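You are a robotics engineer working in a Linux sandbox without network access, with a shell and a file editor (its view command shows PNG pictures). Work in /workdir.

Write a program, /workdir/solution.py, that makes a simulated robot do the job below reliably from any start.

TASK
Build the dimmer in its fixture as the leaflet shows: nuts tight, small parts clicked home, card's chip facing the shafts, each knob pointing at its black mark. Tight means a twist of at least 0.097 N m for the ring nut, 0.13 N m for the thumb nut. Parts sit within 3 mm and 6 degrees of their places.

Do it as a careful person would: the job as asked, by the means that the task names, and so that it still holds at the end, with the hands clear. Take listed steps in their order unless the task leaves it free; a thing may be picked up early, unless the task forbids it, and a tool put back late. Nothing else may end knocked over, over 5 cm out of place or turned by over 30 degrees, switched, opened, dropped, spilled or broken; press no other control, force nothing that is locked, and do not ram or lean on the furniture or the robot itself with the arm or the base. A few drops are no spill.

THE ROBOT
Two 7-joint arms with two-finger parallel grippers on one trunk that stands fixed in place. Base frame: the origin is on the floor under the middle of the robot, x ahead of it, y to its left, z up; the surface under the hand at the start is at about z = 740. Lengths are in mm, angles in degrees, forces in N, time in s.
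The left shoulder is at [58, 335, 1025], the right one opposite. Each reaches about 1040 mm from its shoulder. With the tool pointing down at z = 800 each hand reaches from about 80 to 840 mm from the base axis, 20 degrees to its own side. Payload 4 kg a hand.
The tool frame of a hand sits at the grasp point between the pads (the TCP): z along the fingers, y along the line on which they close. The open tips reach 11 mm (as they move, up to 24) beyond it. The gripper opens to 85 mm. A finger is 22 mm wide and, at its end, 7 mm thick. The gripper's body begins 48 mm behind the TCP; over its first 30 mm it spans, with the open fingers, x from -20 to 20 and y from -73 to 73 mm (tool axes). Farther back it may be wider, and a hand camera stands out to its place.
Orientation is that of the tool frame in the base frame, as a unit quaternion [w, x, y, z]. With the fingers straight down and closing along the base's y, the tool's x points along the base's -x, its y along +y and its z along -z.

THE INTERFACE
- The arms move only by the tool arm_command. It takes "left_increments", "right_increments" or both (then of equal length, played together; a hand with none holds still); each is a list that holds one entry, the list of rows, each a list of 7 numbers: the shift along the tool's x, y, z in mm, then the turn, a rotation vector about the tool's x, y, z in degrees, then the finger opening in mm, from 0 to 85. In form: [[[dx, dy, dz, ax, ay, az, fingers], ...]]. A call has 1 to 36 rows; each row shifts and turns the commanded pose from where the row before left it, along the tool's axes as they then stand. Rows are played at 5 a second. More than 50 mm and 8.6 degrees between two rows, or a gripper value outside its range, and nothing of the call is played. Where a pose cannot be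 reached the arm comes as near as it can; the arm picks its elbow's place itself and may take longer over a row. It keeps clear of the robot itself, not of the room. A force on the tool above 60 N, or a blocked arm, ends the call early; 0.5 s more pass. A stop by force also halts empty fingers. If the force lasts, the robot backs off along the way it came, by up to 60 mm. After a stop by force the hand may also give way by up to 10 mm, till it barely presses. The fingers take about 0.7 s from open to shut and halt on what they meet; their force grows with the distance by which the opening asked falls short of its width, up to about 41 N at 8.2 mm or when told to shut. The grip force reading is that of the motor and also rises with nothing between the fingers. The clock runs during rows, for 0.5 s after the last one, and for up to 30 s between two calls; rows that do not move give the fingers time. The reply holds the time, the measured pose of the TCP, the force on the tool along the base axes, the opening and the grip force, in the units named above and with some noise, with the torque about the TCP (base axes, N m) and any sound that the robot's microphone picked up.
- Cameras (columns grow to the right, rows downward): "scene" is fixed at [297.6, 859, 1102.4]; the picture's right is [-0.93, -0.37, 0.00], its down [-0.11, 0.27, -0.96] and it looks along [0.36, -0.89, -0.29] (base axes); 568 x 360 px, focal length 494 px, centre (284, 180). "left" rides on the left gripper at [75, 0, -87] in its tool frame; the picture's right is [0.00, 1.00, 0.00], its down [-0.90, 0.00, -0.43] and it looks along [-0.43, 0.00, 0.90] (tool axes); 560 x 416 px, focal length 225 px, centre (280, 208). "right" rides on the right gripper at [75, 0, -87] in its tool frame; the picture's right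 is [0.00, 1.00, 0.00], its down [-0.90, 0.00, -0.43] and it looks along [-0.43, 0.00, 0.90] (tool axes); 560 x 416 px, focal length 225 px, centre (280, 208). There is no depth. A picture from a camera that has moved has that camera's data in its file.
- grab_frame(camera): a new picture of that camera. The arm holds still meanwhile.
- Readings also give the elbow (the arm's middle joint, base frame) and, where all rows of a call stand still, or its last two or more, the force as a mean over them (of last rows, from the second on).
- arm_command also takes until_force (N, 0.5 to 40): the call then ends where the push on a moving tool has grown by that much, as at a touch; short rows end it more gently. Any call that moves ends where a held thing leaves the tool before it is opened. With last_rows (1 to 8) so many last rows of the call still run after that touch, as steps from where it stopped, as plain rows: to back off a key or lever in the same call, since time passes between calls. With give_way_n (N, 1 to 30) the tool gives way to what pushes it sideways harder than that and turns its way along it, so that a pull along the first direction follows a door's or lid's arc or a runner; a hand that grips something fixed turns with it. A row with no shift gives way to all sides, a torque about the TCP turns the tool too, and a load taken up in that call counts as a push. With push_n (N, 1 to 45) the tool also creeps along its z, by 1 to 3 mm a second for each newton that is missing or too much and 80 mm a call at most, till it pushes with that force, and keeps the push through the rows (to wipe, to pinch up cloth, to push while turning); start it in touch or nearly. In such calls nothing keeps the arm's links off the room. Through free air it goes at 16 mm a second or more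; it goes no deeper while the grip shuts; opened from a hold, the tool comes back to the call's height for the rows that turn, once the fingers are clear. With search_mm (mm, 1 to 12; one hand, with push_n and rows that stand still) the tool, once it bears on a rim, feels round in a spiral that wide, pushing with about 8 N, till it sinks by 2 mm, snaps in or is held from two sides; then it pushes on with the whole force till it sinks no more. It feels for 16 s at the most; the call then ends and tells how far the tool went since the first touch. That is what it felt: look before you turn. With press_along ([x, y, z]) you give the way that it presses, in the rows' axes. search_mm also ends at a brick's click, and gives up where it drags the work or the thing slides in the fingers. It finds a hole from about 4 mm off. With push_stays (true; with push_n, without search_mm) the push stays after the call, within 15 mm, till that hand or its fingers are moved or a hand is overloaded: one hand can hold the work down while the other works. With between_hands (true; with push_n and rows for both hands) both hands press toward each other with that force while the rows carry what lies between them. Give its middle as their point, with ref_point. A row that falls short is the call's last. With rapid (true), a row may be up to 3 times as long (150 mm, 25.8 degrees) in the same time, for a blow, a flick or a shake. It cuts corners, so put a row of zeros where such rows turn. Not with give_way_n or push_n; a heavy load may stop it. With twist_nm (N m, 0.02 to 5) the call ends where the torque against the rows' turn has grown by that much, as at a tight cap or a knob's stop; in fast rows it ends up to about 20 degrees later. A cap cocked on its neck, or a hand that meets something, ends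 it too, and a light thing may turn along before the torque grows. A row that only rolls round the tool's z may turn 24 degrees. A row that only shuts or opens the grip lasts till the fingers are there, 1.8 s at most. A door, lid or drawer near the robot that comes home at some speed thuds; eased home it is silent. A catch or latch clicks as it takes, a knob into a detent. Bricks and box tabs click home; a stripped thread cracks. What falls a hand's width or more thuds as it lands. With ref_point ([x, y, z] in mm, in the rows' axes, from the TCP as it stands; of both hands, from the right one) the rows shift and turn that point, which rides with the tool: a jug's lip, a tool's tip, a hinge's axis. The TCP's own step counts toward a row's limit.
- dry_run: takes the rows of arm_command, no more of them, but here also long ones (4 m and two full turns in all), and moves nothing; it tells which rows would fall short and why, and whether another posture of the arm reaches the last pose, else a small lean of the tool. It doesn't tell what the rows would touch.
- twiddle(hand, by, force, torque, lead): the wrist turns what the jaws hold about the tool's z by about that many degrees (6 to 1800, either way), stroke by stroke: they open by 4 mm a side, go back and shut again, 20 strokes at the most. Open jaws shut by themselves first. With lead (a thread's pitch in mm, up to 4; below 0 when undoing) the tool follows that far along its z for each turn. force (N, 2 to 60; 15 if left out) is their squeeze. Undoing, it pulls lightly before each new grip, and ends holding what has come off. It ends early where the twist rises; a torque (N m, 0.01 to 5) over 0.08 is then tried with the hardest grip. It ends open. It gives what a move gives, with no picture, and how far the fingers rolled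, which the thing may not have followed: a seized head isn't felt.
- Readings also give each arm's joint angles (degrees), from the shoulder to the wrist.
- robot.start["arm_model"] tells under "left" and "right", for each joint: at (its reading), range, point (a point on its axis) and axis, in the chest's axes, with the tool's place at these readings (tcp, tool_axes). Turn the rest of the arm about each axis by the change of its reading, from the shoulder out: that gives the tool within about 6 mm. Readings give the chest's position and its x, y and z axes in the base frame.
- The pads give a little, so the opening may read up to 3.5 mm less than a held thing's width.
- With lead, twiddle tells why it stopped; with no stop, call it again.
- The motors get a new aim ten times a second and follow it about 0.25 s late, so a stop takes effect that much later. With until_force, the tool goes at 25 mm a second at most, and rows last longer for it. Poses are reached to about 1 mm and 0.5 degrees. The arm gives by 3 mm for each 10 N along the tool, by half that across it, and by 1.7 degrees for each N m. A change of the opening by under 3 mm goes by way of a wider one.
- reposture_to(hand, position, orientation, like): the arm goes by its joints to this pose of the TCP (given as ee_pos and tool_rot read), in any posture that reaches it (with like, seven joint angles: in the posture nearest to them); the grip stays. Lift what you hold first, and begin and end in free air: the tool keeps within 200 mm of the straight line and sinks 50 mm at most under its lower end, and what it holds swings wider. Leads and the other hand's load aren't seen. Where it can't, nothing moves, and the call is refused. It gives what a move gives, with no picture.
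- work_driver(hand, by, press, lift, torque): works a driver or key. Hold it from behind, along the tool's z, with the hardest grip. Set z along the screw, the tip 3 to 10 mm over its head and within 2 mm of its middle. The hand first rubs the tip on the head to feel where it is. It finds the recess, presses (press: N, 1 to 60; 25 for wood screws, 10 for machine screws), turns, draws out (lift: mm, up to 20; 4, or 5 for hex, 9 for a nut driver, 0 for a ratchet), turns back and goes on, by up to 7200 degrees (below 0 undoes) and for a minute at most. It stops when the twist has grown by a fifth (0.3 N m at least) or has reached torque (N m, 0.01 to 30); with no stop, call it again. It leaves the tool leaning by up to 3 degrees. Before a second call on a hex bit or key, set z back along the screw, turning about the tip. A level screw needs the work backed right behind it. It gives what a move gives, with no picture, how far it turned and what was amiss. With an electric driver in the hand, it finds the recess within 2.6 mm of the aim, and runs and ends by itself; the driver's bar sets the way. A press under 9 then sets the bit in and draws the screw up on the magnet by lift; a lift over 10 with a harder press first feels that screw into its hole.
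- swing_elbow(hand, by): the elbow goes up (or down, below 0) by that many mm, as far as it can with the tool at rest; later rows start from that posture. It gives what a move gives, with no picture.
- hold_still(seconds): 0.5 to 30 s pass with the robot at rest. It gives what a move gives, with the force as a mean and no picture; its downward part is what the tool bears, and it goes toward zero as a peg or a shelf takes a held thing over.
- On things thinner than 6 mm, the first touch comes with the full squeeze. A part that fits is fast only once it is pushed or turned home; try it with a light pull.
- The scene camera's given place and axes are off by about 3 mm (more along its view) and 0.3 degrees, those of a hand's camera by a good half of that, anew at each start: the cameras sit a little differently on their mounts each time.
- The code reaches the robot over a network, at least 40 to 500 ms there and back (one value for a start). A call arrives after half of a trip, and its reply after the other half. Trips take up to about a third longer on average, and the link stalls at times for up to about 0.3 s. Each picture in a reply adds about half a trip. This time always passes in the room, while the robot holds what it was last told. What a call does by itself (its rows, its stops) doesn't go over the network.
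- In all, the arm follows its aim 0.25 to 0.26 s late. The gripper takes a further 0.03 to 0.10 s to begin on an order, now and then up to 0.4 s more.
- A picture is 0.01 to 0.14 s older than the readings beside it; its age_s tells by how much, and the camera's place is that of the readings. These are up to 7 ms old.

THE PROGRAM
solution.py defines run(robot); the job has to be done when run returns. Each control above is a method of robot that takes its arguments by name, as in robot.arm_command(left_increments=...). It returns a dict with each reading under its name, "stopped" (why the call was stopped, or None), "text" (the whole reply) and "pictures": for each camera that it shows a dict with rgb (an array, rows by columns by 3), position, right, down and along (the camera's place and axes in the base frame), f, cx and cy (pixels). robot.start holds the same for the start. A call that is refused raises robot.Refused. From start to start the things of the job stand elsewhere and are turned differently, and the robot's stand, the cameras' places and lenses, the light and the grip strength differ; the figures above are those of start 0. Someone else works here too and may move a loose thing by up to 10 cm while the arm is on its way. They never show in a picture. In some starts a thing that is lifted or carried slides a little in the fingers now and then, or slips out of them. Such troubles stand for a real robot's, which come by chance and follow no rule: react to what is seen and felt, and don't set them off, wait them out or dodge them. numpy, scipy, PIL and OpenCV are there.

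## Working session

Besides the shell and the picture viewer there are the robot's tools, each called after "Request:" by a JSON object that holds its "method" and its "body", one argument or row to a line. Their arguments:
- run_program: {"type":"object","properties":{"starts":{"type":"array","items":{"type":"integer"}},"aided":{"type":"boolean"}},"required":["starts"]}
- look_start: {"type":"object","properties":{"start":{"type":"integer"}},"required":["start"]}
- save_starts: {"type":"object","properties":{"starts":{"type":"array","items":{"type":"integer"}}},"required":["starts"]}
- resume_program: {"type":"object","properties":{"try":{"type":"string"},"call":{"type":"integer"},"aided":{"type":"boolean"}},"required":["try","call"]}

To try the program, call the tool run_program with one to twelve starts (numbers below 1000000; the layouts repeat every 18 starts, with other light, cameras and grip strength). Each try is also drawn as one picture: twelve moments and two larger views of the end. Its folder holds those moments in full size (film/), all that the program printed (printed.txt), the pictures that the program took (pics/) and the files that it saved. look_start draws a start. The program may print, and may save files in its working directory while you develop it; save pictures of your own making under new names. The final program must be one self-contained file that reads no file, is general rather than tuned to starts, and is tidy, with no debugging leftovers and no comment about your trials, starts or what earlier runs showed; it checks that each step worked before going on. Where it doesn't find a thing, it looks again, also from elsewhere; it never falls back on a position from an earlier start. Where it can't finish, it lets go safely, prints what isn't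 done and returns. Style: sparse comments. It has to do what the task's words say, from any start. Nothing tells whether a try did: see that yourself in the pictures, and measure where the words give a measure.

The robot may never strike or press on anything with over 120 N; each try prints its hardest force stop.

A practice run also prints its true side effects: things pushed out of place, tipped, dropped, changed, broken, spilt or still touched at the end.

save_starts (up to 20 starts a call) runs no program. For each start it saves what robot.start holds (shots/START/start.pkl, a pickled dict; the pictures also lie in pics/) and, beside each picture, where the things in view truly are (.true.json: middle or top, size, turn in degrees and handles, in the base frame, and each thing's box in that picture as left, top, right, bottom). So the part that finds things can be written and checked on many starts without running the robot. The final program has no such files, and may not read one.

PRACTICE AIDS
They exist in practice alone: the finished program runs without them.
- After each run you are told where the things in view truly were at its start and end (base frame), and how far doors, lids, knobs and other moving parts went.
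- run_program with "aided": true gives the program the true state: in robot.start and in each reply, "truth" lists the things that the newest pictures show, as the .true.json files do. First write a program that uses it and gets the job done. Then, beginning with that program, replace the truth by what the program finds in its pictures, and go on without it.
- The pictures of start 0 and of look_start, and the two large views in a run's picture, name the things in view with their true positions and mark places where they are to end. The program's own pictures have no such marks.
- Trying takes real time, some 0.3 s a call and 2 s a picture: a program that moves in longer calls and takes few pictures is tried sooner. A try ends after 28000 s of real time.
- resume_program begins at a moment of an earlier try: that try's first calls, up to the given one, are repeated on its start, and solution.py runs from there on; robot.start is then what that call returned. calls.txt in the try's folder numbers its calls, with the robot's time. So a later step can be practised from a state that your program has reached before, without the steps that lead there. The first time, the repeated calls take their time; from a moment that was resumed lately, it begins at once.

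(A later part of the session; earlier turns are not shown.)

```bash
cd /workdir && cat src/c_vision.py src/d_plan.py
```

```text
# ---------------------------------------------------------------- pictures

HUES = {"red": (-28, 35, 0.25), "orange": (-62, -28, 0.25), "yellow": (-108, -62, 0.14), "green": (-168, -108, 0.2),
        "blue": (95, 138, 0.3), "bench": (138, 185, 0.16)}
LABEL = {name: k for k, name in enumerate(["other", "pale", "dark", "hidden", *HUES])}


def coloured(labels, colours):
    return np.isin(labels, [LABEL[name] for name in colours])


def camera_pose(picture):
    u, _, vt = np.linalg.svd(np.stack([picture["right"], picture["down"], picture["along"]], 1))
    return pose(picture["position"], u @ vt)


class Eye:
    """A hand's camera: its given mount, and how it truly sits and magnifies."""

    def __init__(self, picture, tool):
        self.mounts = [inv(tool) @ camera_pose(picture)]
        self.errors = np.zeros(7)

    @property
    def mount(self):
        turns = [rotvec(inv(self.mounts[0]) @ T) for T in self.mounts]
        return pose(np.median([T[:3, 3] for T in self.mounts], 0), self.mounts[0][:3, :3] @ rot(np.median(turns, 0)))


class View:
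    def __init__(self, eye, picture, opening=None):
        self.eye, self.rgb, self.opening, self.on_hand = eye, picture["rgb"], opening, opening is not None
        self.given, self.given_f = camera_pose(picture), picture["f"]
        self.centre = np.array([picture["cx"], picture["cy"]]) - 0.5
        self.tool = self.given @ inv(eye.mount)
        self.size = np.array(self.rgb.shape[1::-1])

    @property
    def camera(self):
        return self.given @ pose(self.eye.errors[:3], rot(self.eye.errors[3:6]))

    @property
    def f(self):
        return self.given_f * (1 + self.eye.errors[6] / 100)

    def smooth(self):
        return cv2.GaussianBlur(self.rgb.astype(np.float32), (0, 0), 0.6)

    def edges(self):
        """For eight directions, how clearly (0 to 255) an edge runs across it at each pixel."""
        gx, gy = (cv2.Sobel(self.smooth, cv2.CV_32F, k, 1 - k, scale=1 / 8) for k in (1, 0))
        xx, xy, yy = (gx * gx).sum(2), (gx * gy).sum(2), (gy * gy).sum(2)
        steep = [np.sqrt(np.maximum(xx * c * c + xy * 2 * c * s + yy * s * s, 0))
                 for c, s in around(np.arange(8) * 22.5)[:, :2].astype(np.float32)]
        return np.stack([cv2.GaussianBlur(255 * np.maximum(steep[k] - steep[k - 4], 0) / (steep[k] + 8), (0, 0), 0.8)
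                         .astype(np.uint8) for k in range(8)])

    def labels(self):
        """The colour class of each pixel, with the light's cast taken from the blue bench."""
        r, g, b = cv2.split(np.log(self.smooth + 8))
        red, blue = r - g, b - g
        bench = (abs(red + 0.37) < 0.13) & (abs(blue - 0.21) < 0.1) & (g > 4.2)
        if bench.sum() > 3000:
            red, blue = red - 0.35 - np.median(red[bench]), blue + 0.21 - np.median(blue[bench])
        hue, strength = np.degrees(np.arctan2(blue, red)), np.hypot(red, blue)
        labels = np.where(strength < 0.14, LABEL["pale"], 0).astype(np.uint8)
        for name, (low, high, least) in HUES.items():
            labels[((hue - low) % 360 < high - low) & (strength > least)] = LABEL[name]
        labels[(labels == LABEL["bench"]) & (blue > 0.37)] = LABEL["blue"]
        labels[self.smooth.max(2) < np.where(coloured(labels, ("red", "green", "blue")), 20, 42)] = LABEL["dark"]
        for box in gripper(round(self.opening)).boxes[:-2] if self.on_hand else ():
            corners = self.project(apply(self.tool, box[:3] + CORNERS * (box[3:] + 0.5)))
            cv2.fillConvexPoly(labels, cv2.convexHull(np.rint(corners).astype(np.int32)), LABEL["hidden"])
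        return labels

    def holes(self):
        """Small dark spots with light all round them."""
        light = self.smooth.max(2)
        round_ = cv2.getStructuringElement(cv2.MORPH_ELLIPSE, (21, 21))
        return (light < 0.5 * cv2.morphologyEx(light, cv2.MORPH_CLOSE, round_)) & (self.labels != LABEL["hidden"])

    def glints(self):
        """The pixels at and beside small bright spots."""
        above = cv2.morphologyEx(self.smooth.min(2), cv2.MORPH_TOPHAT, np.ones((7, 7), np.uint8))
        return cv2.dilate(above, None) > 45

    def project(self, P):
        Q = apply(inv(self.camera), P)
        return self.centre + self.f * Q[..., :2] / np.maximum(Q[..., 2:], 1)

    def colour(self, P):
        u = self.project(P).astype(np.float32)
        return cv2.remap(self.smooth, u.reshape(1, -1, 2), None, cv2.INTER_LINEAR).reshape(P.shape)

    def meets(self, pixels, z):
        """Where the rays through these pixels reach the height z."""
        q = (np.asarray(pixels, float) - self.centre) / self.f
        rays = np.concatenate([q, np.ones(q.shape[:-1] + (1,))], -1) @ self.camera[:3, :3].T
        return self.camera[:3, 3] + rays * (z - self.camera[2, 3]) / np.minimum(rays[..., 2:], -1e-3)

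    def shows(self, P, others=(), margin=0.7):
        """Which points lie in the picture, hidden neither by the hand nor by the other things."""
        u, eye = self.project(P), self.camera[:3, 3]
        ok = ((u > 4) & (u < self.size - 5)).all(1)
        hand = [(gripper(round(self.opening)), self.tool, margin)] if self.on_hand else []
        for shape, T, grown in hand + [(*other, -0.35) for other in others]:
            ok &= ~shape.hides(apply(inv(T), eye), apply(inv(T), P), grown)
        return ok

    def pixels(self, P, others=()):
        """The rows and columns of those points that are in sight."""
        return tuple(np.rint(self.project(P[self.shows(P, others)])).astype(int).T[::-1])

    def visible(self, shape, T, others=()):
        """The shape's edge points in sight, their pixels and the edges' normals in the picture."""
        P = apply(T, shape.outline(apply(inv(T), self.camera[:3, 3])))
        ok = self.shows(P, [(shape, T), *others])
        P, u = P[ok], self.project(P[ok])
        along = unit(self.project(P + 0.1 * shape.tangents[ok] @ T[:3, :3].T) - u)
        return P, u, along[:, ::-1] * (-1, 1)

    def match(self, shape, T, reach, others=()):
        """For each edge point: how it moves the edge in the picture, how far off the found edge is, its weight."""
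        P, u, normal = self.visible(shape, T, others)
        if not len(P):
            return P, P, np.zeros(0), np.zeros(0)
        s = np.arange(-reach - 1, reach + 1.01, 0.25)
        profile = 0
        for k in (-1, 0, 1):
            q = ((u + k * normal[:, ::-1] * (1, -1))[:, None] + s[:, None] * normal[:, None]).astype(np.float32)
            profile = profile + cv2.remap(self.smooth, q[..., 0], q[..., 1], cv2.INTER_CUBIC,
                                          borderMode=cv2.BORDER_REPLICATE) / 3
        steep, s = np.linalg.norm(profile[:, 4:] - profile[:, :-4], axis=2), s[3:-3]
        a, b, c = steep[:, :-2], steep[:, 1:-1], steep[:, 2:]
        score = b * ((b >= a) & (b > c)) * np.exp(-0.85 * (s / reach) ** 2)
        best = np.arange(len(P)), score.argmax(1)
        off = s[best[1]] + 0.125 * (a - c)[best] / np.minimum((a - 2 * b + c)[best], -1e-6)
        weight = np.clip((b[best] - 3) / 17, 0, 1) * (score[best] > 0)
        slope = np.stack([((self.project(P + 0.01 * axis) - u) * normal).sum(1) * 100 for axis in (X, Y, Z)], 1)
        return P, slope, np.clip(off, -reach, reach), weight


def motion_rows(frame, P, slope):
    """How shifts and turns in this frame move the edges."""
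    P, slope = apply(inv(frame), P), slope @ frame[:3, :3]
    return np.hstack([slope, np.radians(cross(P, slope))])


def robust_step(J, off, weight, x, loose, reach):
    prior, step = 0.25 / (np.asarray(loose, float) + 1e-4) ** 2, np.zeros(len(x))
    for k in range(8):
        w = weight / (1 + ((J @ step - off) / (reach * (0.6 if k < 2 else 0.25))) ** 2)
        step = np.linalg.solve(J.T @ (J * w[:, None]) + np.diag(prior), J.T @ (w * off) - prior * x)
    return step


def support(shape, T, views, others=()):
    """The share of the edge points in sight that lie on an edge, and their number."""
    found = [view.match(shape, T, 2.0, others)[2:] for view in views]
    off, weight = map(np.concatenate, zip(*found))
    return (np.minimum(3 * weight, 1) * np.exp(-off ** 2)).sum() / (len(off) + len(shape.points) / 16), len(off)


STANDING = (20, 20, 0, 0, 0, 20)


def fit(shape, T, views, loose=STANDING, reaches=(3, 2.5, 2, 1.5, 1.5), frame=None, others=(), start=None):
    """Moves the shape onto the pictures' edges; loose tells how freely it may shift and turn in the frame."""
    frame = T if frame is None else frame
    first = np.eye(4) if start is None else inv(frame) @ start @ inv(T) @ frame
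    x = np.concatenate([first[:3, 3], rotvec(first)])
    for reach in reaches:
        moved = frame @ pose(x[:3], rot(x[3:]))
        P, slope, off, weight = map(np.concatenate, zip(*[view.match(shape, moved @ inv(frame) @ T, reach, others)
                                                          for view in views]))
        x += robust_step(motion_rows(pose(moved[:3, 3], frame[:3, :3]), P, slope), off, weight, x, loose, reach)
    return frame @ pose(x[:3], rot(x[3:])) @ inv(frame) @ T


def grid(span, step):
    ticks = np.arange(-int(span / step), int(span / step) + 1) * step
    return lattice(ticks, ticks, [0])


def sweep(shape, poses, shifts, views, others=()):
    """The shifted pose whose edges the pictures show best, and its score."""
    best = -1.0, poses[0]
    for T in poses:
        total, count = np.zeros(len(shifts)), 4
        for view in views:
            P, _, normal = view.visible(shape, T, others)
            thin = len(P) // 250 + 1
            u = np.rint(view.project(P[::thin] + shifts[:, None])).astype(int).clip(0, view.size - 1)
            way = np.rint(heading(normal[::thin].T) / 22.5).astype(int) % 8
            total += view.edges[way, u[..., 1], u[..., 0]].sum(1) * (thin / 255)
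            count += len(P)
        if total.max() / count > best[0]:
            best = total.max() / count, shifted(T, shifts[total.argmax()])
    return best[1], best[0]


def turned(T, angles):
    return [pose(T[:3, 3], rot(Z * a) @ T[:3, :3]) for a in angles]


def calibrate(eye, T, views, others=()):
    """Finds the camera's errors and the fixture's pose together, from views on all sides of it."""
    first, x = T, np.concatenate([np.zeros(6), eye.errors])
    loose = (10, 10, 3, 0.05, 0.05, 3, 2, 2, 2, 0.4, 0.4, 0.4, 1)
    for reach in (5, 4, 3, 3, 2, 2, 1.5, 1.5, 1.5):
        rows = []
        for view in views:
            P, slope, off, weight = view.match(FIXTURE, T, reach, others)
            Q = apply(inv(view.camera), P)
            zoom = ((slope @ view.camera[:3, :2]) * Q[:, :2]).sum(1) / 100
            rows.append((np.column_stack([motion_rows(T, P, slope), -motion_rows(view.camera, P, slope), zoom]),
                         off, weight))
        x += robust_step(*map(np.concatenate, zip(*rows)), x, loose, reach)
        T, eye.errors = first @ pose(x[:3], rot(x[3:6])), x[6:].copy()
    return T


# ---------------------------------------------------------------- parts and grips

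@dataclasses.dataclass(eq=False)
class Grip:
    """The tool's pose in a part's frame, and the part's width there."""
    tool: np.ndarray
    width: float
    cost: float


def grips(places, width, bite, floor, yaws, lean=40, cost=0.0):
    """Grips whose finger tips reach down to bite at the part's axis, and nowhere under floor."""
    found = []
    for (x, y), yaw, pitch in itertools.product(places, yaws, range(-lean, lean + 1, 5)):
        R = rot(Z * yaw) @ FLIP @ rot(Y * pitch)
        along = np.clip((bite + 1 - floor) / (abs(R[2, 0]) + 1e-6), 5, 11)
        tip = np.array([x, y, max(bite, floor + along * abs(R[2, 0]))]) + (11 - along) * np.sign(R[2, 0]) * R[:, 0]
        found.append(Grip(pose(tip - tip_depth(width) * R[:, 2], R), width, cost + abs(pitch) / 5))
    return found


def clearance(P, others, enough=8.0):
    """The least distance from the points to these things, up to enough."""
    least = enough
    for shape, T in others:
        Q = apply(inv(T), P)
        Q = Q[((Q > shape.bounds[0] - enough) & (Q < shape.bounds[1] + enough)).all(1)]
        if len(Q):
            least = min(least, shape.distance(Q).min())
    return least


def room(shape, T, others, enough=8.0):
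    """The least distance between a shape and these things, up to enough."""
    near = [(other, U) for other, U in others
            if np.linalg.norm(T[:2, 3] - U[:2, 3]) < other.radius + shape.radius + enough]
    if not near:
        return enough
    theirs = np.vstack([apply(U, other.skin) for other, U in near])
    return min(clearance(apply(T, shape.skin), near, enough), clearance(theirs, [(shape, T)], enough))


@dataclasses.dataclass(eq=False)
class Kind:
    """A sort of part. It looks the same after a turn by period (0 if round); face is the piece that shows its colours.

    falls lists the ways in which it can lie, as (tilt, turn about its own axis); stub is how much of its lower end
    a hand may hold while the other hand takes it. marks tell one side from another: points and their colours,
    which for bare metal are none.
    """
    name: str
    shape: Shape
    colours: tuple
    period: int = 0
    grips: list = ()
    falls: tuple = ()
    stub: float = 0.0
    face: Shape = None
    bore: float = 0.0
    marks: tuple = ()

    @property
    def large(self):
        return self.shape.radius > 50

    def rests(self):
        """Its poses on a floor, upright first."""
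        found = []
        for tilt, turn in ((0, 0), *self.falls):
            R = rot(Y * tilt) @ rot(Z * turn)
            P = self.shape.skin @ R.T
            found.append(pose((-(P[:, 0].min() + P[:, 0].max()) / 2 * (tilt > 0), 0, -P[:, 2].min()), R))
        return found

    def at_rest(self, T, floor):
        """The part as it comes to lie when it is let go in the pose T."""
        fall = int(np.argmax([rest[2, :3] @ T[2, :3] for rest in self.rests]))
        ground = T @ inv(self.rests[fall])
        return Thing(self, flat(*ground[:2, 3], floor, heading(ground[:3, 0])) @ self.rests[fall], fall=fall)


@dataclasses.dataclass(eq=False)
class Thing:
    kind: Kind
    pose: np.ndarray
    score: float = 1.0
    fall: int = 0

    def __iter__(self):
        return iter((self.kind.shape, self.pose))

    @property
    def at(self):
        return self.pose[:3, 3]

    @property
    def rest(self):
        return self.kind.rests[self.fall]

    @property
    def ground(self):
        """The level frame on the floor under it."""
        return self.pose @ inv(self.rest)

    @property
    def lies(self):
        return self.rest[2, 2] < 0.5

    @property
    def inverted(self):
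        return self.rest[2, 2] < -0.5

    def turn_over(self):
        """Swaps the ends of a part that stands or lies on its side."""
        self.fall = self.fall if self.lies else 1 + self.kind.falls.index(OVER)
        self.pose = self.pose @ pose(Z * self.kind.shape.bounds[1][2], rot(X * 180))


ROUND, AXIS = range(0, 360, 15), [(0, 0)]
SIDE, OVER = (90, 0), (180, 0)
fixture_kind = Kind("fixture", FIXTURE, ("orange",), 180)
tray_kind = Kind("tray", TRAY, ("pale",), 360)
board_kind = Kind("board", BOARD, ("green",), 360, [
    grip for y in CHANNELS.values() for yaw in ROUND if abs(wrap(2 * yaw)) >= 90
    for grip in grips([(SHAFT_X, y)], 16.5, 13.5, 13.5, [yaw], cost=abs(y) / 10 + 2 - abs(wrap(2 * yaw)) / 90)])
cover_kind = Kind("cover", COVER, ("pale",), 360, [
    grip for y in range(-40, 41, 20) for grip in grips([(0, y)], 58, 8, 4, (90, 270), cost=abs(y) / 3)])
relay_kind = Kind("relay", RELAY, ("blue",), 180, [
    grip for x, width, yaw, cost in ((0, 19, 0, 0), (-5, 19, 0, 2.5), (5, 19, 0, 2.5), (0, 15, 90, 2))
    for up in (0, 2) for grip in grips([(x, 0)], width, 10.5 + up, 9.5 + up, (yaw, yaw + 180), cost=cost + up)],
    (SIDE, (90, 90), OVER), 7, marks=((lattice((-5, 5), (-7, 7), [1]), ()),))
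card_kind = Kind("card", CARD, ("red",), 360, [
    grip for bite in (11, 13) for grip in grips([(-1, 0)], 3.6, bite, bite - 1, (90, 270), cost=bite - 11)],
    (SIDE, (90, 180)), 7, marks=((lattice((-0.9, 0.9), range(-9, 10, 2), [3]), ("yellow", "orange")),
                                 (lattice([-2.9], range(-4, 5, 2), (12, 14)), ("dark", "pale", "other")),
                                 (lattice([0.9], range(-4, 5, 2), (12, 14)), ("red",))))
fuse_kind = Kind("fuse", FUSE, ("pale", "other"), 180, [
    grip for x in (0, -5, 5) for grip in grips([(x, 0)], 32, -2.2, -3.2, (0, 180), 40 - 6 * abs(x), abs(x) / 2)])
thumb_kind = Kind("thumb nut", THUMB_NUT, ("yellow", "orange"), 0, grips(AXIS, 17.6, 4.5, 1, ROUND),
                  ((47, 0), SIDE, OVER), 3.2, bore=2.6)
ring_kind = Kind("ring nut", RING_NUT, ("pale", "dark"), 0, grips(AXIS, 14.6, 2, 1, ROUND), (SIDE, OVER),
                 face=Shape().cylinder(0, 0, 7.3, 8.8, 9), bore=3.7)
lens_kinds = {colour: Kind(colour + " lens", LENS, (colour,), 0, grips(AXIS, 12, 7.4, 6.8, ROUND, 35), (SIDE, OVER),
                           4.5, DOME) for colour in CHANNELS}
knob_kinds = {colour: Kind(colour + " knob", KNOB, (colour,), 0, grips(AXIS, 20.4, 6, 1.5, ROUND), (SIDE, OVER), 6)
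              for colour in CHANNELS}
NUTS = (thumb_kind, ring_kind)
SMALL = [relay_kind, *NUTS, *lens_kinds.values(), *knob_kinds.values()]
SPARE, RELEASE = 9.0, 4.5


def on_floor(thing, choices):
    return [Grip(inv(thing.rest) @ grip.tool, grip.width, grip.cost) for grip in choices]


def tip_height(thing):
    """How near the floor the finger tips go to pick up a fallen part; for the thin card they touch it."""
    return -1.0 if thing.kind is card_kind else 1.0


def rough_grips(thing):
    """For moving a part to a better place."""
    kind = thing.kind
    if thing.lies:
        length, width, _ = np.ptp(apply(thing.rest, kind.shape.skin), axis=0)
        low = tip_height(thing)
        across, along = grips(AXIS, width, low, low, (0, 180)), grips(AXIS, length, low, low, (90, 270), cost=3)
        return on_floor(thing, across + along)
    if kind.shape is LENS:
        return grips(AXIS, 12, 4, 1, ROUND, 45)
    if kind is relay_kind:
        return grips(AXIS, 19, 6, 2, (0, 180), 45) + grips(AXIS, 15, 6, 2, (90, 270), 45)
    if kind is not cover_kind:
        return kind.grips
    found = []
    for y, roll in itertools.product(range(-100, 101, 25), (0, -3, 3, -6, 6, -10, 10, -15, 15)):
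        for grip in grips([(0, y)], 58, 3, 2, (90, 270), 65, abs(y) / 10 + abs(roll) * 1.3):
            tip = apply(grip.tool, Z * tip_depth(58))
            rolled = pose(tip + Z * abs(roll) * 0.68, rot(Y * roll)) @ pose(-tip) @ grip.tool
            found.append(Grip(rolled, grip.width, grip.cost))
    return found


def stub_grips(thing):
    """Grips on the lower end of a part on its side, which leave its top free for the other hand."""
    kind, rest, low = thing.kind, thing.rest, tip_height(thing)
    width = np.ptp(apply(rest, kind.shape.skin[kind.shape.skin[:, 2] <= kind.stub])[:, 1])
    return on_floor(thing, grips([apply(rest, Z * (kind.stub - 11))[:2]], width, low, low, (0, 180), 0))


def corner_grips(thing):
    """Leaning grips with a corner of the finger tips, from which the hand can swing over to the other side."""
    width = np.ptp(apply(thing.rest, thing.kind.shape.skin)[:, 1])
    leaning = [grip for grip in grips(AXIS, width, 3, 1, (0, 180), 35) if between(grip.tool[:3, 2], -Z) > 22]
    return on_floor(thing, leaning)


def high_grips(kind, hold):
    """Grips that stay above the stub in the other hand; those that shut the same way as that hand come first."""
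    found = []
    for grip in kind.grips:
        if kind is card_kind or grip.cost == 0:
            low = apply(grip.tool, gripper(round(grip.width)).boxes[0, :3] + CORNERS * (11, 0, 19))[:, 2].min()
            across = 1 - abs(grip.tool[:3, 1] @ hold.tool[:3, 1])
            tool = shifted(grip.tool, Z * max(kind.stub + 2.4 - low, 0))
            found.append(Grip(tool, grip.width, grip.cost + 3 * across))
    return found


def posture_cost(arm, tool, opening, others):
    """How awkward it is to work at this pose, and to come down to it."""
    inward, hand = -arm.side * (tool[1, 3] - arm.fixture[1, 3]), gripper(round(opening))
    if inward > 220 or not arm.reaches(tool) or apply(tool, hand.skin)[:, 2].min() < arm.fixture[2, 3] - 1.5:
        return np.inf
    gap = room(hand, tool, others, 5.0)
    return ((5 - gap) ** 2 / 2 + 30 * (gap < 0.3) + max(inward, 0) / 100 + max(arm.stretch(tool) - 715, 0) / 10
            + (max(abs(arm.wrist_angles(tool)[1]) - 100, 0) / 30) ** 2)


@dataclasses.dataclass
class Plan:
    """Who grips a part how, and where it goes; then is the other hand's share."""
    cost: float = 60.0
    arm: Arm = None
    grip: Grip = None
    goal: np.ndarray = None
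    then: "Plan" = None


def choose(arms, choices, T, goals, here, there):
    """The cheapest plan for taking a part from T to one of the goals."""
    best, known = Plan(), {}
    for grip, arm in itertools.product(sorted(choices, key=lambda grip: grip.cost), arms):
        if grip.cost >= best.cost:
            break
        cost = grip.cost + posture_cost(arm, T @ grip.tool, grip.width + SPARE, here)
        if cost < best.cost:
            yaw = arm.split(T @ grip.tool)[1]
            for goal, tool in zip(goals, np.array(goals) @ grip.tool):
                key = arm, (tool.round(1) + 0).tobytes()
                if key not in known:
                    known[key] = posture_cost(arm, tool, grip.width + RELEASE, there), arm.split(tool)[1]
                total = cost + known[key][0] + abs(known[key][1] - yaw) / 200
                if total < best.cost:
                    best = Plan(total, arm, grip, goal)
    return best
```

```bash
cd /workdir && cat src/e_find.py
```

```text
# ---------------------------------------------------------------- finding things

CELL = 4.0


def seen_from_above(views, colours, middle, height):
    """A grid of points at this height over the bench, and the share of views in which each has these colours."""
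    P = middle + np.stack([*np.mgrid[-100:101, -140:141] * CELL, np.full((201, 281), height)], 2)
    total, seen = np.zeros((2, *P.shape[:2]), np.float32)
    for view in views:
        u = view.project(P).astype(np.float32)
        labels = cv2.remap(view.labels, u, None, cv2.INTER_NEAREST, borderValue=LABEL["hidden"])
        total += coloured(labels, colours)
        seen += labels != LABEL["hidden"]
    return P, np.where(seen > 0, total / np.maximum(seen, 1), 0.25).astype(np.float32)


def slab_guesses(kind, views, middle, count):
    """Poses at which a large part's top face fits the colours seen from above."""
    _, _, z, hx, hy, hz = kind.shape.boxes[0]
    P, chart = seen_from_above(views, kind.colours, middle, z + hz)
    n = int((np.hypot(hx, hy) + 12) / CELL)
    Q = np.stack([*np.mgrid[-n:n + 1, -n:n + 1] * CELL, np.zeros((2 * n + 1, 2 * n + 1))], 2)
    yaws, scores = np.arange(-88, 92, 4), []
    for yaw in yaws:
        out = abs(Q @ rot(Z * yaw))[..., :2] - (hx, hy)
        face = (out.max(2) < 0) & (out.max(2) > (-12 if kind is fixture_kind else -hx))
        bands = [(abs(out[..., k] - 8) < 5) & (out[..., 1 - k] < 0) for k in (0, 1)]
        scores.append(np.minimum(*[cv2.filter2D(chart, -1, np.float32(face / face.sum() - band / band.sum()))
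                                   for band in bands]))
    best, yaw = np.max(scores, 0), yaws[np.argmax(scores, 0)]
    for _ in range(count):
        peak = np.unravel_index(best.argmax(), best.shape)
        if best[peak] > 0.2:
            yield flat(*P[peak][:2], middle[2], yaw[peak]), best[peak]
        best[np.linalg.norm(P - P[peak], axis=2) < 70] = 0


def settle_on(thing, views, others=(), span=5.0, turn=3.0):
    """The part nearby on the same floor, as its edges show it."""
    kind, angles = thing.kind, np.arange(-turn, turn + 0.1, 1.5 if thing.kind.large else 6)
    poses = [T @ thing.rest for T in turned(thing.ground, angles)]
    T, _ = sweep(kind.shape, poses, grid(span, max(span / 6, 0.6)), views, others)
    T = fit(kind.shape, T, views, frame=T @ inv(thing.rest), others=others)
    return Thing(kind, T, support(kind.shape, T, views, others)[0], thing.fall)


def find_large(kind, views, middle, others=()):
    found = []
    for T, _ in slab_guesses(kind, views, middle, 4):
        if clearance(apply(T, [(0, 0, 1)]), others) > 0:
            near = [view for view in views if view.shows(apply(T, kind.shape.points[::5])).mean() > 0.2]
            found += [settle_on(Thing(kind, guess), near, others, 12, 4.5) for guess in turned(T, (0, 180)) if near]
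        if found and max(thing.score for thing in found) > 0.6:
            break
    return max(found, key=lambda thing: thing.score, default=None)


def floor_under(p, table, others):
    """The height of the bench at p, or of the large thing that lies there."""
    heights = [table]
    for shape, T in others:
        x, y, _ = apply(inv(T), p)
        heights += [T[2, 3] + z + hz for bx, by, z, hx, hy, hz in shape.boxes
                    if hx > 20 and abs(x - bx) < hx and abs(y - by) < hy]
    return max(heights)


def silhouette(view, kind, T, bench_around=False):
    """The share of the part's colours on its face, less that just outside its outline; None if too little shows."""
    corners = view.project(apply(T, kind.shape.skin))
    low, high = np.floor(corners.min(0) - 6).astype(int), np.ceil(corners.max(0) + 7).astype(int)
    if (low < -6).any() or (high > view.size + 6).any():
        return None
    low, high = np.maximum(low, 0), np.minimum(high, view.size)
    labels = view.labels[low[1]:high[1], low[0]:high[0]]

    def paint(solids):
        mask = np.zeros(labels.shape, np.uint8)
        for P in solids:
            u = np.rint(8 * (view.project(apply(T, P)) - low)).astype(np.int32)
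            cv2.fillConvexPoly(mask, cv2.convexHull(u), 1, shift=3)
        return mask

    whole, upright = paint(kind.shape.solids), T[2, 2] > 0.9
    face = paint(kind.face.solids) if kind.face and upright else whole
    inside = cv2.erode(face, None) > paint([bore(kind)] if kind.bore and upright else [])
    band = cv2.dilate(whole, None, iterations=3) > cv2.dilate(whole, None)
    clear, own = labels != LABEL["hidden"], coloured(labels, kind.colours)
    if (inside & clear).sum() <= 0.7 * inside.sum() or not (band & clear).any():
        return None
    ground = (labels[band & clear] == LABEL["bench"]).mean() if bench_around else 1
    return (own[inside & clear].mean() - own[band & clear].mean()) * min(0.6 + ground, 1)


def bore(kind):
    return kind.bore * around(ROUND) + Z * kind.shape.bounds[1][2]


def hull(pixels):
    """The middle and the area of the pixels' convex hull."""
    m = cv2.moments(cv2.convexHull(pixels.astype(np.float32)))
    return np.array([m["m10"], m["m01"]]) / (m["m00"] + 1e-9), m["m00"]


def blobs(mask):
    mask = cv2.morphologyEx(mask.astype(np.uint8), cv2.MORPH_OPEN, np.ones((2, 2), np.uint8))
    contours = cv2.findContours(mask, cv2.RETR_LIST, cv2.CHAIN_APPROX_SIMPLE)[0]
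    return [hull(contour - 0.5) for contour in contours if cv2.contourArea(contour, True) < -2]


def on_bench(p, middle):
    return abs(p[0] - middle[0]) < 400 and abs(p[1] - middle[1]) < 560


def small_guesses(kind, view, middle, others):
    """Poses at which a blob of the part's colour, or a nut's dark hole, has about the right size."""
    signs = [(shape.skin, coloured(view.labels, kind.colours)) for shape in (kind.shape, kind.face) if shape]
    if kind.bore:
        signs.append((bore(kind), view.holes))
    low = [thing for thing in others if thing.kind in (fixture_kind, tray_kind)]
    for P, mask in signs:
        for pixel, area in blobs(mask):
            p = view.meets(pixel, middle[2] + P[:, 2].mean())
            if on_bench(p, middle):
                T = flat(*p[:2], floor_under(p, middle[2], low))
                centre, expected = hull(view.project(apply(T, P)))
                if 0.35 * expected < area < 1.8 * expected:
                    yield shifted(T, p - view.meets(centre, p[2]))


def hole_light(view, kind, T):
    """The brightness of the middle of a part's top, as a share of that around it."""
    top = Z * kind.shape.skin[:, 2].max()
    middle, rim = (view.colour(apply(T, top + r * around(np.arange(0, 360, 30)))).sum(1) for r in (1.0, 5.6))
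    return middle.mean() / (np.median(rim) + 1)


def pointer(view, T):
    """The heading of the white line on a knob's top, and how clearly it stands out."""
    radii, across = np.arange(2.0, 7.6, 0.5), np.arange(-2.5, 2.6, 0.25)
    angles = np.arange(0, 360, 4)
    white = view.colour(apply(T, Z * 18.3 + radii[:, None, None] * around(angles))).min(2)
    ground, along = np.median(white), np.percentile(white, 35, axis=0)
    angle, aside = angles[white.mean(0).argmax()], 0.0
    for _ in range(3):
        out, side = around([angle, angle + 90])
        P = Z * 18.3 + radii[:, None, None] * out + (across + aside)[:, None] * side
        strip = view.colour(apply(T, P)).min(2) - ground
        weight = np.maximum(strip - 0.4 * strip.max(1, keepdims=True), 1e-3)
        trust = np.minimum(weight.max(1), np.median(weight.max(1))) ** 2
        slope, aside = np.polyfit(radii, aside + (weight * across).sum(1) / weight.sum(1), 1, w=trust)
        angle += np.degrees(slope)
    return heading(T[:3, :3] @ around(angle)), (along.max() - ground) / (along.max() + 1)


def gloss(view, T):
    """How brightly the lights are mirrored in a lens's dome."""
    P = grid(4.6, 0.4)
    white = view.colour(apply(T, Z * 16.5 + P[np.linalg.norm(P, axis=1) < 4.6])).min(1)
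    return np.percentile(white, 96) - np.percentile(white, 30)


def shows_pins(view, T):
    return view.glints[view.pixels(apply(T, grid(13, 1) + Z * 13))].sum() > 5


def marks_seen(view, kind, T):
    """For each of the part's marks that faces the camera, whether it shows."""
    found = []
    for points, colours in kind.marks:
        pixels = view.pixels(apply(T, points), [(kind.shape, T)])
        found += list(coloured(view.labels[pixels], colours) if colours else view.glints[pixels])
    return found


def sighting(kind, view, T, table, others):
    """The part near T in this view, scored by outline, edges and marks."""
    if kind.period:
        thing = settle_on(Thing(kind, T), [view], others, 1.5, 90)
    else:
        T = fit(kind.shape, T, [view], (20, 20, 0, 0, 0, 0), (2, 1.5, 1.5), others=others)
        thing = Thing(kind, T, support(kind.shape, T, [view], others)[0])
    thing.score = (silhouette(view, kind, thing.pose, T[2, 3] < table + 1) or 0) * min(0.3 + thing.score, 1)
    if (hole_light(view, kind, thing.pose) < 0.6) != (kind in NUTS):
        thing.score *= 0.4
    if kind.shape in (KNOB, RELAY):
        angle, clearly = pointer(view, thing.pose)
        if (clearly > 0.2) != (kind.shape is KNOB):
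            thing.score *= 0.6
        if kind.shape is KNOB:
            thing.pose = flat(*thing.at, angle)
    if kind.shape is LENS and gloss(view, thing.pose) < 45 or kind is relay_kind and shows_pins(view, thing.pose):
        thing.score *= 0.69
    return thing


def distinct(things, least):
    kept = []
    for thing in sorted(things, key=lambda thing: -thing.score):
        if thing.score > least and all(apart(thing.ground, other.ground) > 12 for other in kept):
            kept.append(thing)
    return kept


def find_small(views, middle, others, near=lambda p: True):
    """The small parts that stand upright in these views, the surest first; near tells which places count."""
    found = []
    for kind, view in itertools.product(SMALL, views):
        for T in small_guesses(kind, view, middle, others):
            if not near(T[:3, 3]):
                continue
            heights = [10 if other.kind is tray_kind and kind.shape is LENS else 4 for other in others]
            free = all(clearance(apply(T, [Z * height]), [other]) > 3 for height, other in zip(heights, others))
            in_sight = view.shows(apply(T, [Z * kind.shape.bounds[1][2]]), others)[0]
            if free and in_sight and (silhouette(view, kind, T) or 0) > 0.3:
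                thing = sighting(kind, view, T, middle[2], others)
                agree = [silhouette(second, kind, thing.pose) for second in views if second is not view
                         and second.shows(apply(thing.pose, kind.shape.skin), others).mean() > 0.8]
                agree = [share for share in agree if share is not None]
                thing.score *= np.clip(0.6 + np.mean(agree), 0.6, 1) if agree else 0.95
                found.append(thing)
    return distinct(found, 0.45)


def fallen_guesses(kind, view, middle, others, near):
    """For each blob of the part's colour and each way to lie, the pose that fills the blob best."""
    levels = {middle[2], *[T[2, 3] + z + hz for shape, T in others for _, _, z, hx, _, hz in shape.boxes if hx > 20]}
    for pixel, area in blobs(coloured(view.labels, kind.colours)):
        for level in sorted(levels, reverse=True):
            p = view.meets(pixel, level + 4)
            if floor_under(p, middle[2], others) >= level:
                break
        for fall, rest in enumerate(kind.rests if near(p) else ()):
            found = []
            for yaw in range(0, 360, 20 if kind.period or abs(rest[2, 2]) < 0.9 else 360):
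                T = flat(*p[:2], level, yaw) @ rest
                centre, expected = hull(view.project(apply(T, kind.shape.skin)))
                if not 0.25 * expected < area < 2.5 * expected:
                    break
                T = shifted(T, p - view.meets(centre, p[2]))
                found.append(Thing(kind, T, silhouette(view, kind, T) or 0, fall))
            best = max(found, key=lambda thing: thing.score, default=None)
            if best and best.score > 0.3:
                yield best
                yield Thing(kind, turned(best.ground, [180])[0] @ rest, best.score, fall)


def judge(thing, views, others):
    """Scores a part by how well its outline, edges and marks agree with the views."""
    kind, T, upright = thing.kind, thing.pose, thing.ground
    shares = [share for share in (silhouette(view, kind, T) for view in views) if share is not None]
    thing.score = np.mean(shares) * min(0.3 + support(kind.shape, T, views, others)[0], 1) if shares else 0.0
    marks = [seen for view in views for seen in marks_seen(view, kind, T)]
    thing.score *= 0.6 + np.mean(marks) if marks and thing.fall else 1
    if kind is ring_kind and T[2, 2] < -0.9:
        thing.score = 0.0  # its ends look alike; only the thread tells them apart
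    if kind.shape is KNOB and abs(T[2, 2]) > 0.9:
        angle, clearly = max((pointer(view, upright) for view in views), key=lambda reading: reading[1])
        thing.score *= 1 if (clearly > 0.3) == (not thing.fall) else 0.6
        thing.pose = T if thing.fall else flat(*thing.at, angle)
    return thing


def find_fallen(kind, views, middle, others, near):
    """Parts of this kind however they lie, the surest first; near tells which places count."""
    guesses = [thing for view in views for thing in fallen_guesses(kind, view, middle, others, near)]
    found = []
    for guess in sorted(guesses, key=lambda thing: -thing.score)[:40]:
        seeing = [view for view in views if view.shows(apply(guess.pose, kind.shape.skin) + Z, others).mean() > 0.7]
        if seeing:
            found.append(judge(settle_on(guess, seeing, others, 2.5, 12), seeing, others))
    return distinct(found, 0.3)
```

```bash
cd /workdir && sed -n 1,360p src/f_job.py
```

```text
# ---------------------------------------------------------------- the job

@dataclasses.dataclass(eq=False)
class Step:
    """A part and its seat on the base part; rim is the height over the seat at which it first can touch."""
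    name: str
    kind: Kind
    base: Kind
    seat: np.ndarray
    rim: float
    push: float = 0.0
    thread: float = 0.0
    pitch: float = 0.0
    torque: float = 0.0

    @property
    def top(self):
        return self.kind.shape.bounds[1][2]


MARK = 135.0
CLICKS = ("snap", "click")
STEPS = [
    Step("board", board_kind, fixture_kind, flat(0, 0, 20), 7),
    Step("relay", relay_kind, board_kind, flat(13, 40, 2.5), 4.5, push=18),
    Step("card", card_kind, board_kind, flat(13, 0, 2), 5.3, push=14),
    Step("fuse", fuse_kind, board_kind, flat(13, -40.6, 9.5), 6.5, push=26),
    Step("cover", cover_kind, fixture_kind, flat(0, 0, 14), 55),
    *[Step(f"{side} thumb nut", thumb_kind, fixture_kind, flat(0, y, 44), 13, thread=4.8, pitch=0.8, torque=0.13)
      for side, y in (("left", STUD_Y), ("right", -STUD_Y))],
    *[Step(f"ring nut of the {colour} channel", ring_kind, board_kind, flat(SHAFT_X, y, 24), 25,
           thread=5.4, pitch=0.9, torque=0.097) for colour, y in CHANNELS.items()],
    *[Step(f"{colour} lens", lens_kinds[colour], cover_kind, flat(LENS_X, y, 24), 6, push=12)
      for colour, y in CHANNELS.items()],
    *[Step(f"{colour} knob", knob_kinds[colour], board_kind, flat(SHAFT_X, y, 35, MARK), 14, push=15)
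      for colour, y in CHANNELS.items()],
]
IN_TRAY = {card_kind: flat(25, 45, 4), fuse_kind: flat(24.5, -45, 15.3)}
# Places to look from, beside the fixture: x, y outward, height, yaw, lean.
STATIONS = [(-50, 215, 160, 10, 0), (50, 215, 150, 179, 25), (-95, 125, 160, -15, 0), (70, 335, 150, 170, 25),
            (-75, 345, 160, 35, 0), (70, 125, 150, 190, 30)]
FIXTURE_VIEWS = [(30, 50, 95, 0, 30), (20, 50, 110, 0, 0), (-10, 40, 110, 90, 0), (-30, 50, 110, 179, 12)]
PARK = (-120, 400, 160, 170, 0)
BENCH = np.array([600.0, 0.0, 740.0])


def top(thing):
    return apply(thing.pose, thing.kind.shape.skin)[:, 2].max()


class Job:
    def __init__(self, robot):
        self.robot = robot
        self.arms = [Arm(robot, name) for name in ("left", "right")]
        self.middle = BENCH
        self.built, self.loose, self.views = [Thing(fixture_kind, np.eye(4))], [], []
        self.in_tray, self.dismissed, self.fallen_rings = set(IN_TRAY), [], []
        self.placed, self.wary, self.rolled = False, False, 0.0

    # ------------------------------------------------------------ moving

    def assembly(self, arm):
        return [Thing(thing.kind, arm.fixture @ thing.pose) for thing in self.built]

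    @property
    def frame(self):
        """The fixture's pose for planning; each arm has its own, which differs a little."""
        return self.arms[0].fixture

    def heard(self, *sounds):
        return any(sound in arm.sounds for arm in self.arms for sound in sounds)

    def listen_anew(self):
        for arm in self.arms:
            arm.sounds = ""

    def other(self, arm):
        return self.arms[arm is self.arms[0]]

    def handiest(self, T):
        """The arm to work at this pose in the fixture's frame, and the place as that arm has it."""
        def cost(arm):
            tool = downward(apply(arm.fixture, T[:3, 3]) + Z * 25)
            return max(arm.stretch(tool), 715) + apart(arm.now, tool) / 100

        arm = min(self.arms, key=cost)
        return arm, apply(arm.fixture, T[:3, 3])

    def station(self, arm, x, y, height, yaw, lean):
        return arm.eased(downward(self.middle + (x, y * arm.side, height), yaw * arm.side, lean))

    def headroom(self, arm, T, P):
        """How far the tool has to rise from T for its points P to pass over everything."""
        P = apply(T, P)
        least = 86 if not arm.load else 24 if any(thing.kind is cover_kind for thing in self.built) else 34
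        rise = self.middle[2] + least - P[:, 2].min()
        for thing in self.assembly(arm) + self.loose if arm.load else ():
            Q, (low, high) = apply(inv(thing.ground), P), thing.kind.shape.bounds
            over = ((Q > low - 22) & (Q < high + 22))[:, :2].all(1)
            if over.any():
                rise = max(rise, top(thing) + 12 - P[over, 2].min())
        return rise

    def route(self, arm, target):
        """Up, across at a safe height and down again, keeping away from the leaflet behind the fixture."""
        corners = []
        if apart(arm.aim, target) > 60:
            corners = [shifted(T, -X * max(T[0, 3] - self.middle[0] - 40, 0)) for T in (arm.aim, target)]
        path = arm.path([*corners, target], 17 if arm.load else 28)
        P = gripper(round(max(arm.width, arm.fingers))).skin[::3]
        if arm.load:
            P = np.vstack([P, apply(arm.load.pose, arm.load.kind.shape.skin)])
        heights = np.array([T[2, 3] + self.headroom(arm, arm.eased(T, REACH + 2), P) for T in path])
        steps = abs(np.subtract.outer(*[np.arange(len(path))] * 2))
        heights = (heights - 12 * np.maximum(steps - 1, 0)).max(1)
        if not arm.load:
            heights = np.maximum(heights, [T[2, 3] for T in path])
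        return [arm.eased(pose((*T[:2, 3], z), T[:3, :3]), REACH + 2) for T, z in zip(path, heights)]

    def travel(self, arm, target, fingers=None):
        """Takes the tool to the target, or with a load to a place above it; the other hand keeps away."""
        other = self.other(arm)
        if apart(other.now, self.station(other, *PARK)) > 40:
            self.travel_alone(other, self.station(other, *PARK))
        self.travel_alone(arm, target, fingers)

    def travel_alone(self, arm, target, fingers=None):
        way = self.route(arm, target)
        reply = arm.go(*way, *[target] * (not arm.load), fingers=fingers, speed=21 if arm.load else 32, rest=3)
        self.check_grip(arm)
        if reply["stopped"] or apart(arm.now, target) > 12:
            raise Trouble(f"the {arm.name} hand did not get to its place: {reply['stopped']}")

    def both_to(self, station):
        moves = {}
        for arm in self.arms:
            target = self.station(arm, *station)
            moves[arm] = arm.rows(self.route(arm, target) + [target], 85)
        together(moves, rest=3)

    # ------------------------------------------------------------ looking

    def find_fixture(self):
        pictures = self.robot.start["pictures"]
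        views = [View(arm.eye, pictures[arm.name], arm.width) for arm in self.arms]
        views.append(View(Eye(pictures["scene"], np.eye(4)), pictures["scene"]))
        for station in STATIONS:
            for T, _ in slab_guesses(fixture_kind, views, BENCH, 1):
                self.middle = T[:3, 3]
                if all(self.calibrate(arm, T) for arm in self.arms):
                    self.middle = np.mean([arm.fixture[:3, 3] for arm in self.arms], 0)
                    return
            self.middle = BENCH
            self.both_to(station)
            views = views[-4:] + [arm.look() for arm in self.arms]
        raise Trouble("the fixture was not found")

    def calibrate(self, arm, T):
        views = []
        for station in FIXTURE_VIEWS:
            self.travel(arm, self.station(arm, *station))
            views.append(arm.look())
        arm.eye.errors = np.zeros(7)
        arm.fixture = calibrate(arm.eye, sweep(FIXTURE, turned(T, range(-4, 5, 2)), grid(10, 1.5), views)[0], views)
        return support(FIXTURE, arm.fixture, views)[0] > 0.55

    def large(self, arm):
        return self.assembly(arm) + [thing for thing in self.loose if thing.kind.large]

    def survey(self, wanted):
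        """Looks over the bench from one pair of places after another, till a part of this kind is seen."""
        self.loose, self.views, seen = [], [], []
        for k in range(0, len(STATIONS), 2):
            views = []
            for station in STATIONS[k:k + 2]:
                self.both_to(station)
                views += [arm.look() for arm in self.arms]
            for kind in (tray_kind, cover_kind, board_kind):
                if all(thing.kind is not kind for thing in self.built + self.loose):
                    found = find_large(kind, views, self.middle, self.large(self.arms[0]))
                    self.loose += [found] if found and found.score > 0.45 else []
            self.note(find_small(views, self.middle, self.large(self.arms[0])))
            self.views, seen = self.views or views, seen + views
            if not self.candidates(wanted) and not wanted.large:
                self.note(self.fallen(wanted, seen, lambda p: on_bench(p, self.middle)))
            if self.candidates(wanted):
                return
        self.in_tray, self.dismissed = set(IN_TRAY), []
        raise Trouble(f"no {wanted.name} was found")

    def fallen(self, kind, views, near):
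        """Parts of this kind in any position, where nothing else is known to stand."""
        arm = self.arms[0]
        taken = [thing for thing in self.assembly(arm) + self.loose if not thing.kind.large and thing.score > 0.75]

        def vacant(p):
            return near(p) and clearance(p[None], taken) > 3

        return find_fallen(kind, views, self.middle, self.large(arm), vacant)

    def note(self, things):
        """Takes up what was seen. A ring nut's ends look alike, so which is which is remembered."""
        for ring in [thing for thing in things if thing.kind is ring_kind]:
            if any(apart(ring.pose, T) < 25 and ring.pose[:3, 2] @ T[:3, 2] < -0.5 for T in self.fallen_rings):
                ring.turn_over()
            self.fallen_rings += [ring.pose] if ring.lies else []
        self.loose = [old for old in self.loose if old.kind.large
                      or all(apart(old.ground, new.ground) > 12 for new in things)] + things

    def candidates(self, kind):
        if kind in self.in_tray:
            return [Thing(kind, thing.pose @ IN_TRAY[kind]) for thing in self.loose if thing.kind is tray_kind]
        return [thing for thing in self.loose if thing.kind is kind and thing.score > 0.5
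                and all(apart(thing.pose, T) > 20 for T in self.dismissed)]

    def look_round(self, arm, p, height=75):
        """Pictures of the place p from up to three sides."""
        for yaw in (180, 110, 250):
            tool = arm.eased(downward(p + Z * height, arm.bearing(p) + yaw))
            self.travel(arm, arm.eased(shifted(tool, unit(tool[:3, 0] * (1, 1, 0)) * -25)), 85)
            yield arm.look()

    def look_closely(self, arm, thing):
        """Renews what is known of the things around the part, and returns it as it now stands."""
        kind, view = thing.kind, arm.look()
        in_tray = kind in self.in_tray
        for old in [old for old in self.loose if old.kind.large and apart(old.pose, thing.pose) < 100]:
            self.loose.remove(old)
            needed = old.kind is (tray_kind if in_tray else kind)
            new = settle_on(old, [view], self.large(arm))
            if new.score < 0.5 and needed:
                new = find_large(old.kind, [view], self.middle, self.large(arm))
            self.loose += [new] if new and new.score > 0.45 else [] if needed else [old]
        self.loose = [other for other in self.loose if other is not thing]

        def near(p):
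            return np.linalg.norm(p[:2] - thing.at[:2]) < 150

        def nearest():
            found = [new for new in self.candidates(kind) if near(new.at)]
            return min(found, key=lambda new: apart(new.pose, thing.pose), default=None)

        self.note(find_small([view], self.middle, self.large(arm), near))
        seen = nearest()
        if in_tray and seen and kind is card_kind and (silhouette(view, kind, seen.pose) or 0) < 0.3:
            self.in_tray.discard(kind)
            in_tray = seen = None
        sure = seen and seen.score > 0.7 and apart(seen.pose, thing.pose) < 12 and not thing.fall and not self.wary
        if not (sure or in_tray or kind.large):
            self.loose = [other for other in self.loose if other is not seen]
            self.note(self.fallen(kind, [view, *self.look_round(arm, (seen or thing).at)], near))
            seen = nearest()
        return seen

    # ------------------------------------------------------------ planning

    def obstacles(self, thing=None):
        return self.assembly(self.arms[0]) + [other for other in self.loose if other is not thing]

    def meeting(self, taker, hold):
        """The part's pose for a handover: both hands lean alike, each from its own side, above everything."""
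        half = between(hold.tool[:3, 2], -Z) / 2
        ways = [rot(X * -half * taker.side) @ Z, rot(X * half * taker.side) @ -Z]
        R = Rotation.align_vectors(ways, [Z, hold.tool[:3, 2]])[0].as_matrix()
        low = apply(pose(R=R) @ hold.tool, gripper(round(hold.width)).skin)[:, 2].min()
        return pose((np.clip(self.middle[0] - 110, 480, 560), self.middle[1], self.middle[2] + 90 - low), R)

    def plan(self, thing, goals, before=None):
        """How to bring the part to one of the goals; one that lies goes from hand to hand."""
        kind, here = thing.kind, self.obstacles(before or thing)
        fixed = [part for part in self.assembly(self.arms[0]) if (kind, part.kind) != (fuse_kind, card_kind)]
        if not thing.lies:
            return choose(self.arms, kind.grips, thing.pose, goals, here, fixed)
        best = Plan()
        for giver, hold in itertools.product(self.arms, stub_grips(thing)):
            taker, opening = self.other(giver), hold.width + SPARE
            T = self.meeting(taker, hold)
            cost = hold.cost + posture_cost(giver, thing.pose @ hold.tool, opening, here)
            if cost < best.cost and giver.reaches(T @ hold.tool):
                ends = goals if kind is card_kind else turned(pose(T[:3, 3]), range(0, 360, 90))
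                then = choose([taker], high_grips(kind, hold), T, ends, [(gripper(round(hold.width)), T @ hold.tool)],
                              fixed)
                if cost + then.cost < best.cost:
                    best = Plan(cost + then.cost, giver, hold, T, then)
        return best

    def free_spots(self, thing):
        """Level poses on the bench at which the survey showed nothing but bench, the handiest first."""
        low, high = thing.kind.shape.bounds if thing.kind.large else np.outer((-1, 1), (22, 22, 0))
        P = lattice(np.arange(low[0] - 16, high[0] + 20, 8), np.arange(low[1] - 16, high[1] + 20, 8), [0])
        cells, share = seen_from_above(self.views, ("bench",), self.middle, 0)
        own = thing.kind.shape.distance(apply(inv(thing.pose), cells.reshape(-1, 3))).reshape(share.shape) < 6
        free, spots, large = (share > 0.3) | own, [], thing.kind.large
        for other in self.loose:
            if other is not thing and not other.kind.large:
                free &= np.linalg.norm(cells - other.at, axis=2) > 14
        for x, y, yaw in lattice(range(-180, 161, 20), range(-400, 381, 20), range(0, 180, 15 if large else 45)):
            T = flat(*self.middle + (x, y, 0), yaw)
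            i, j = np.rint((apply(T, P) - cells[0, 0])[:, :2].T / CELL).astype(int)
            if free[i.clip(0, free.shape[0] - 1), j.clip(0, free.shape[1] - 1)].all():
                spots += turned(T, (0, 180))
        near = thing.pose if large else pose(self.middle - X * 110)
        spots.sort(key=lambda T: apart(T, near) + 5 * max(
            min(np.linalg.norm((T[:3, 3] - arm.shoulder)[:2]) for arm in self.arms) - 640, 0))
        alike = 25 if thing.kind.period or thing.lies or thing.kind.shape is KNOB else 180
        kept = []
        for T in spots:
            if len(kept) < 60 and all(apart(T, U) > 50 or between(T[:3, 0], U[:3, 0]) > alike for U in kept):
                kept.append(T)
                yield T

    def plan_stop(self, thing, goals):
        """A plan for setting the part down where it can be gripped anew."""
        rough, here, best = rough_grips(thing), self.obstacles(thing), Plan()
        fall = thing.fall if thing.lies else 0
        for tried, spot in enumerate(self.free_spots(thing)):
            there = Thing(thing.kind, spot @ thing.kind.rests[fall], fall=fall)
            if self.plan(there, goals, thing).cost < 18:
                plan = choose(self.arms, rough, thing.pose, [there.pose], here, here)
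                best = min(best, plan, key=lambda plan: plan.cost)
            if best.cost < 12 + tried / 2:
                break
        return best

    def plan_tipping(self, thing):
        """A plan for letting the part go nearly a quarter turn closer to upright, or else for moving it."""
        here, spots, best = self.obstacles(thing), list(self.free_spots(thing))[:32], Plan()
        starts = turned(thing.pose, range(0, 360, thing.kind.period or 45)) if thing.inverted else [thing.pose]
        for turn, above, choices in ((75, 7, corner_grips(thing)), (0, 0, rough_grips(thing))):
            end = pose(R=rot(Y * -turn)) @ thing.rest
            end = shifted(end, Z * (above - apply(end, thing.kind.shape.skin)[:, 2].min()))
            for T in starts if best.cost > 30 else ():
                plan = choose(self.arms, choices, T, [spot @ end for spot in spots], here, here)
                if plan.cost < best.cost:
                    best, thing.pose = plan, T
        return best

    # ------------------------------------------------------------ fetching

    def fetch(self, kind, goals):
        """Picks up a part of this kind with a grip that suits one of the goals; returns that plan."""
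        for _ in range(12):
            if not self.candidates(kind):
                self.survey(kind)
            thing = min(self.candidates(kind), key=lambda thing: apart(thing.pose, goals[0])
                        - 2000 * min(thing.score, 0.7) + 500 * thing.lies)
            if thing.inverted or thing.lies and not kind.stub:
                plan, direct = self.plan_tipping(thing), None
            else:
                plan = direct = self.plan(thing, goals)
                if plan.cost > 25 and kind not in self.in_tray:
                    plan = min(plan, self.plan_stop(thing, goals), key=lambda plan: plan.cost)
            if plan.arm is None:
                self.dismissed.append(thing.pose)
                raise Trouble(f"the {kind.name} is out of reach")
            arm, seen = plan.arm, self.approach(plan, thing)
            if seen is None:
                continue
```

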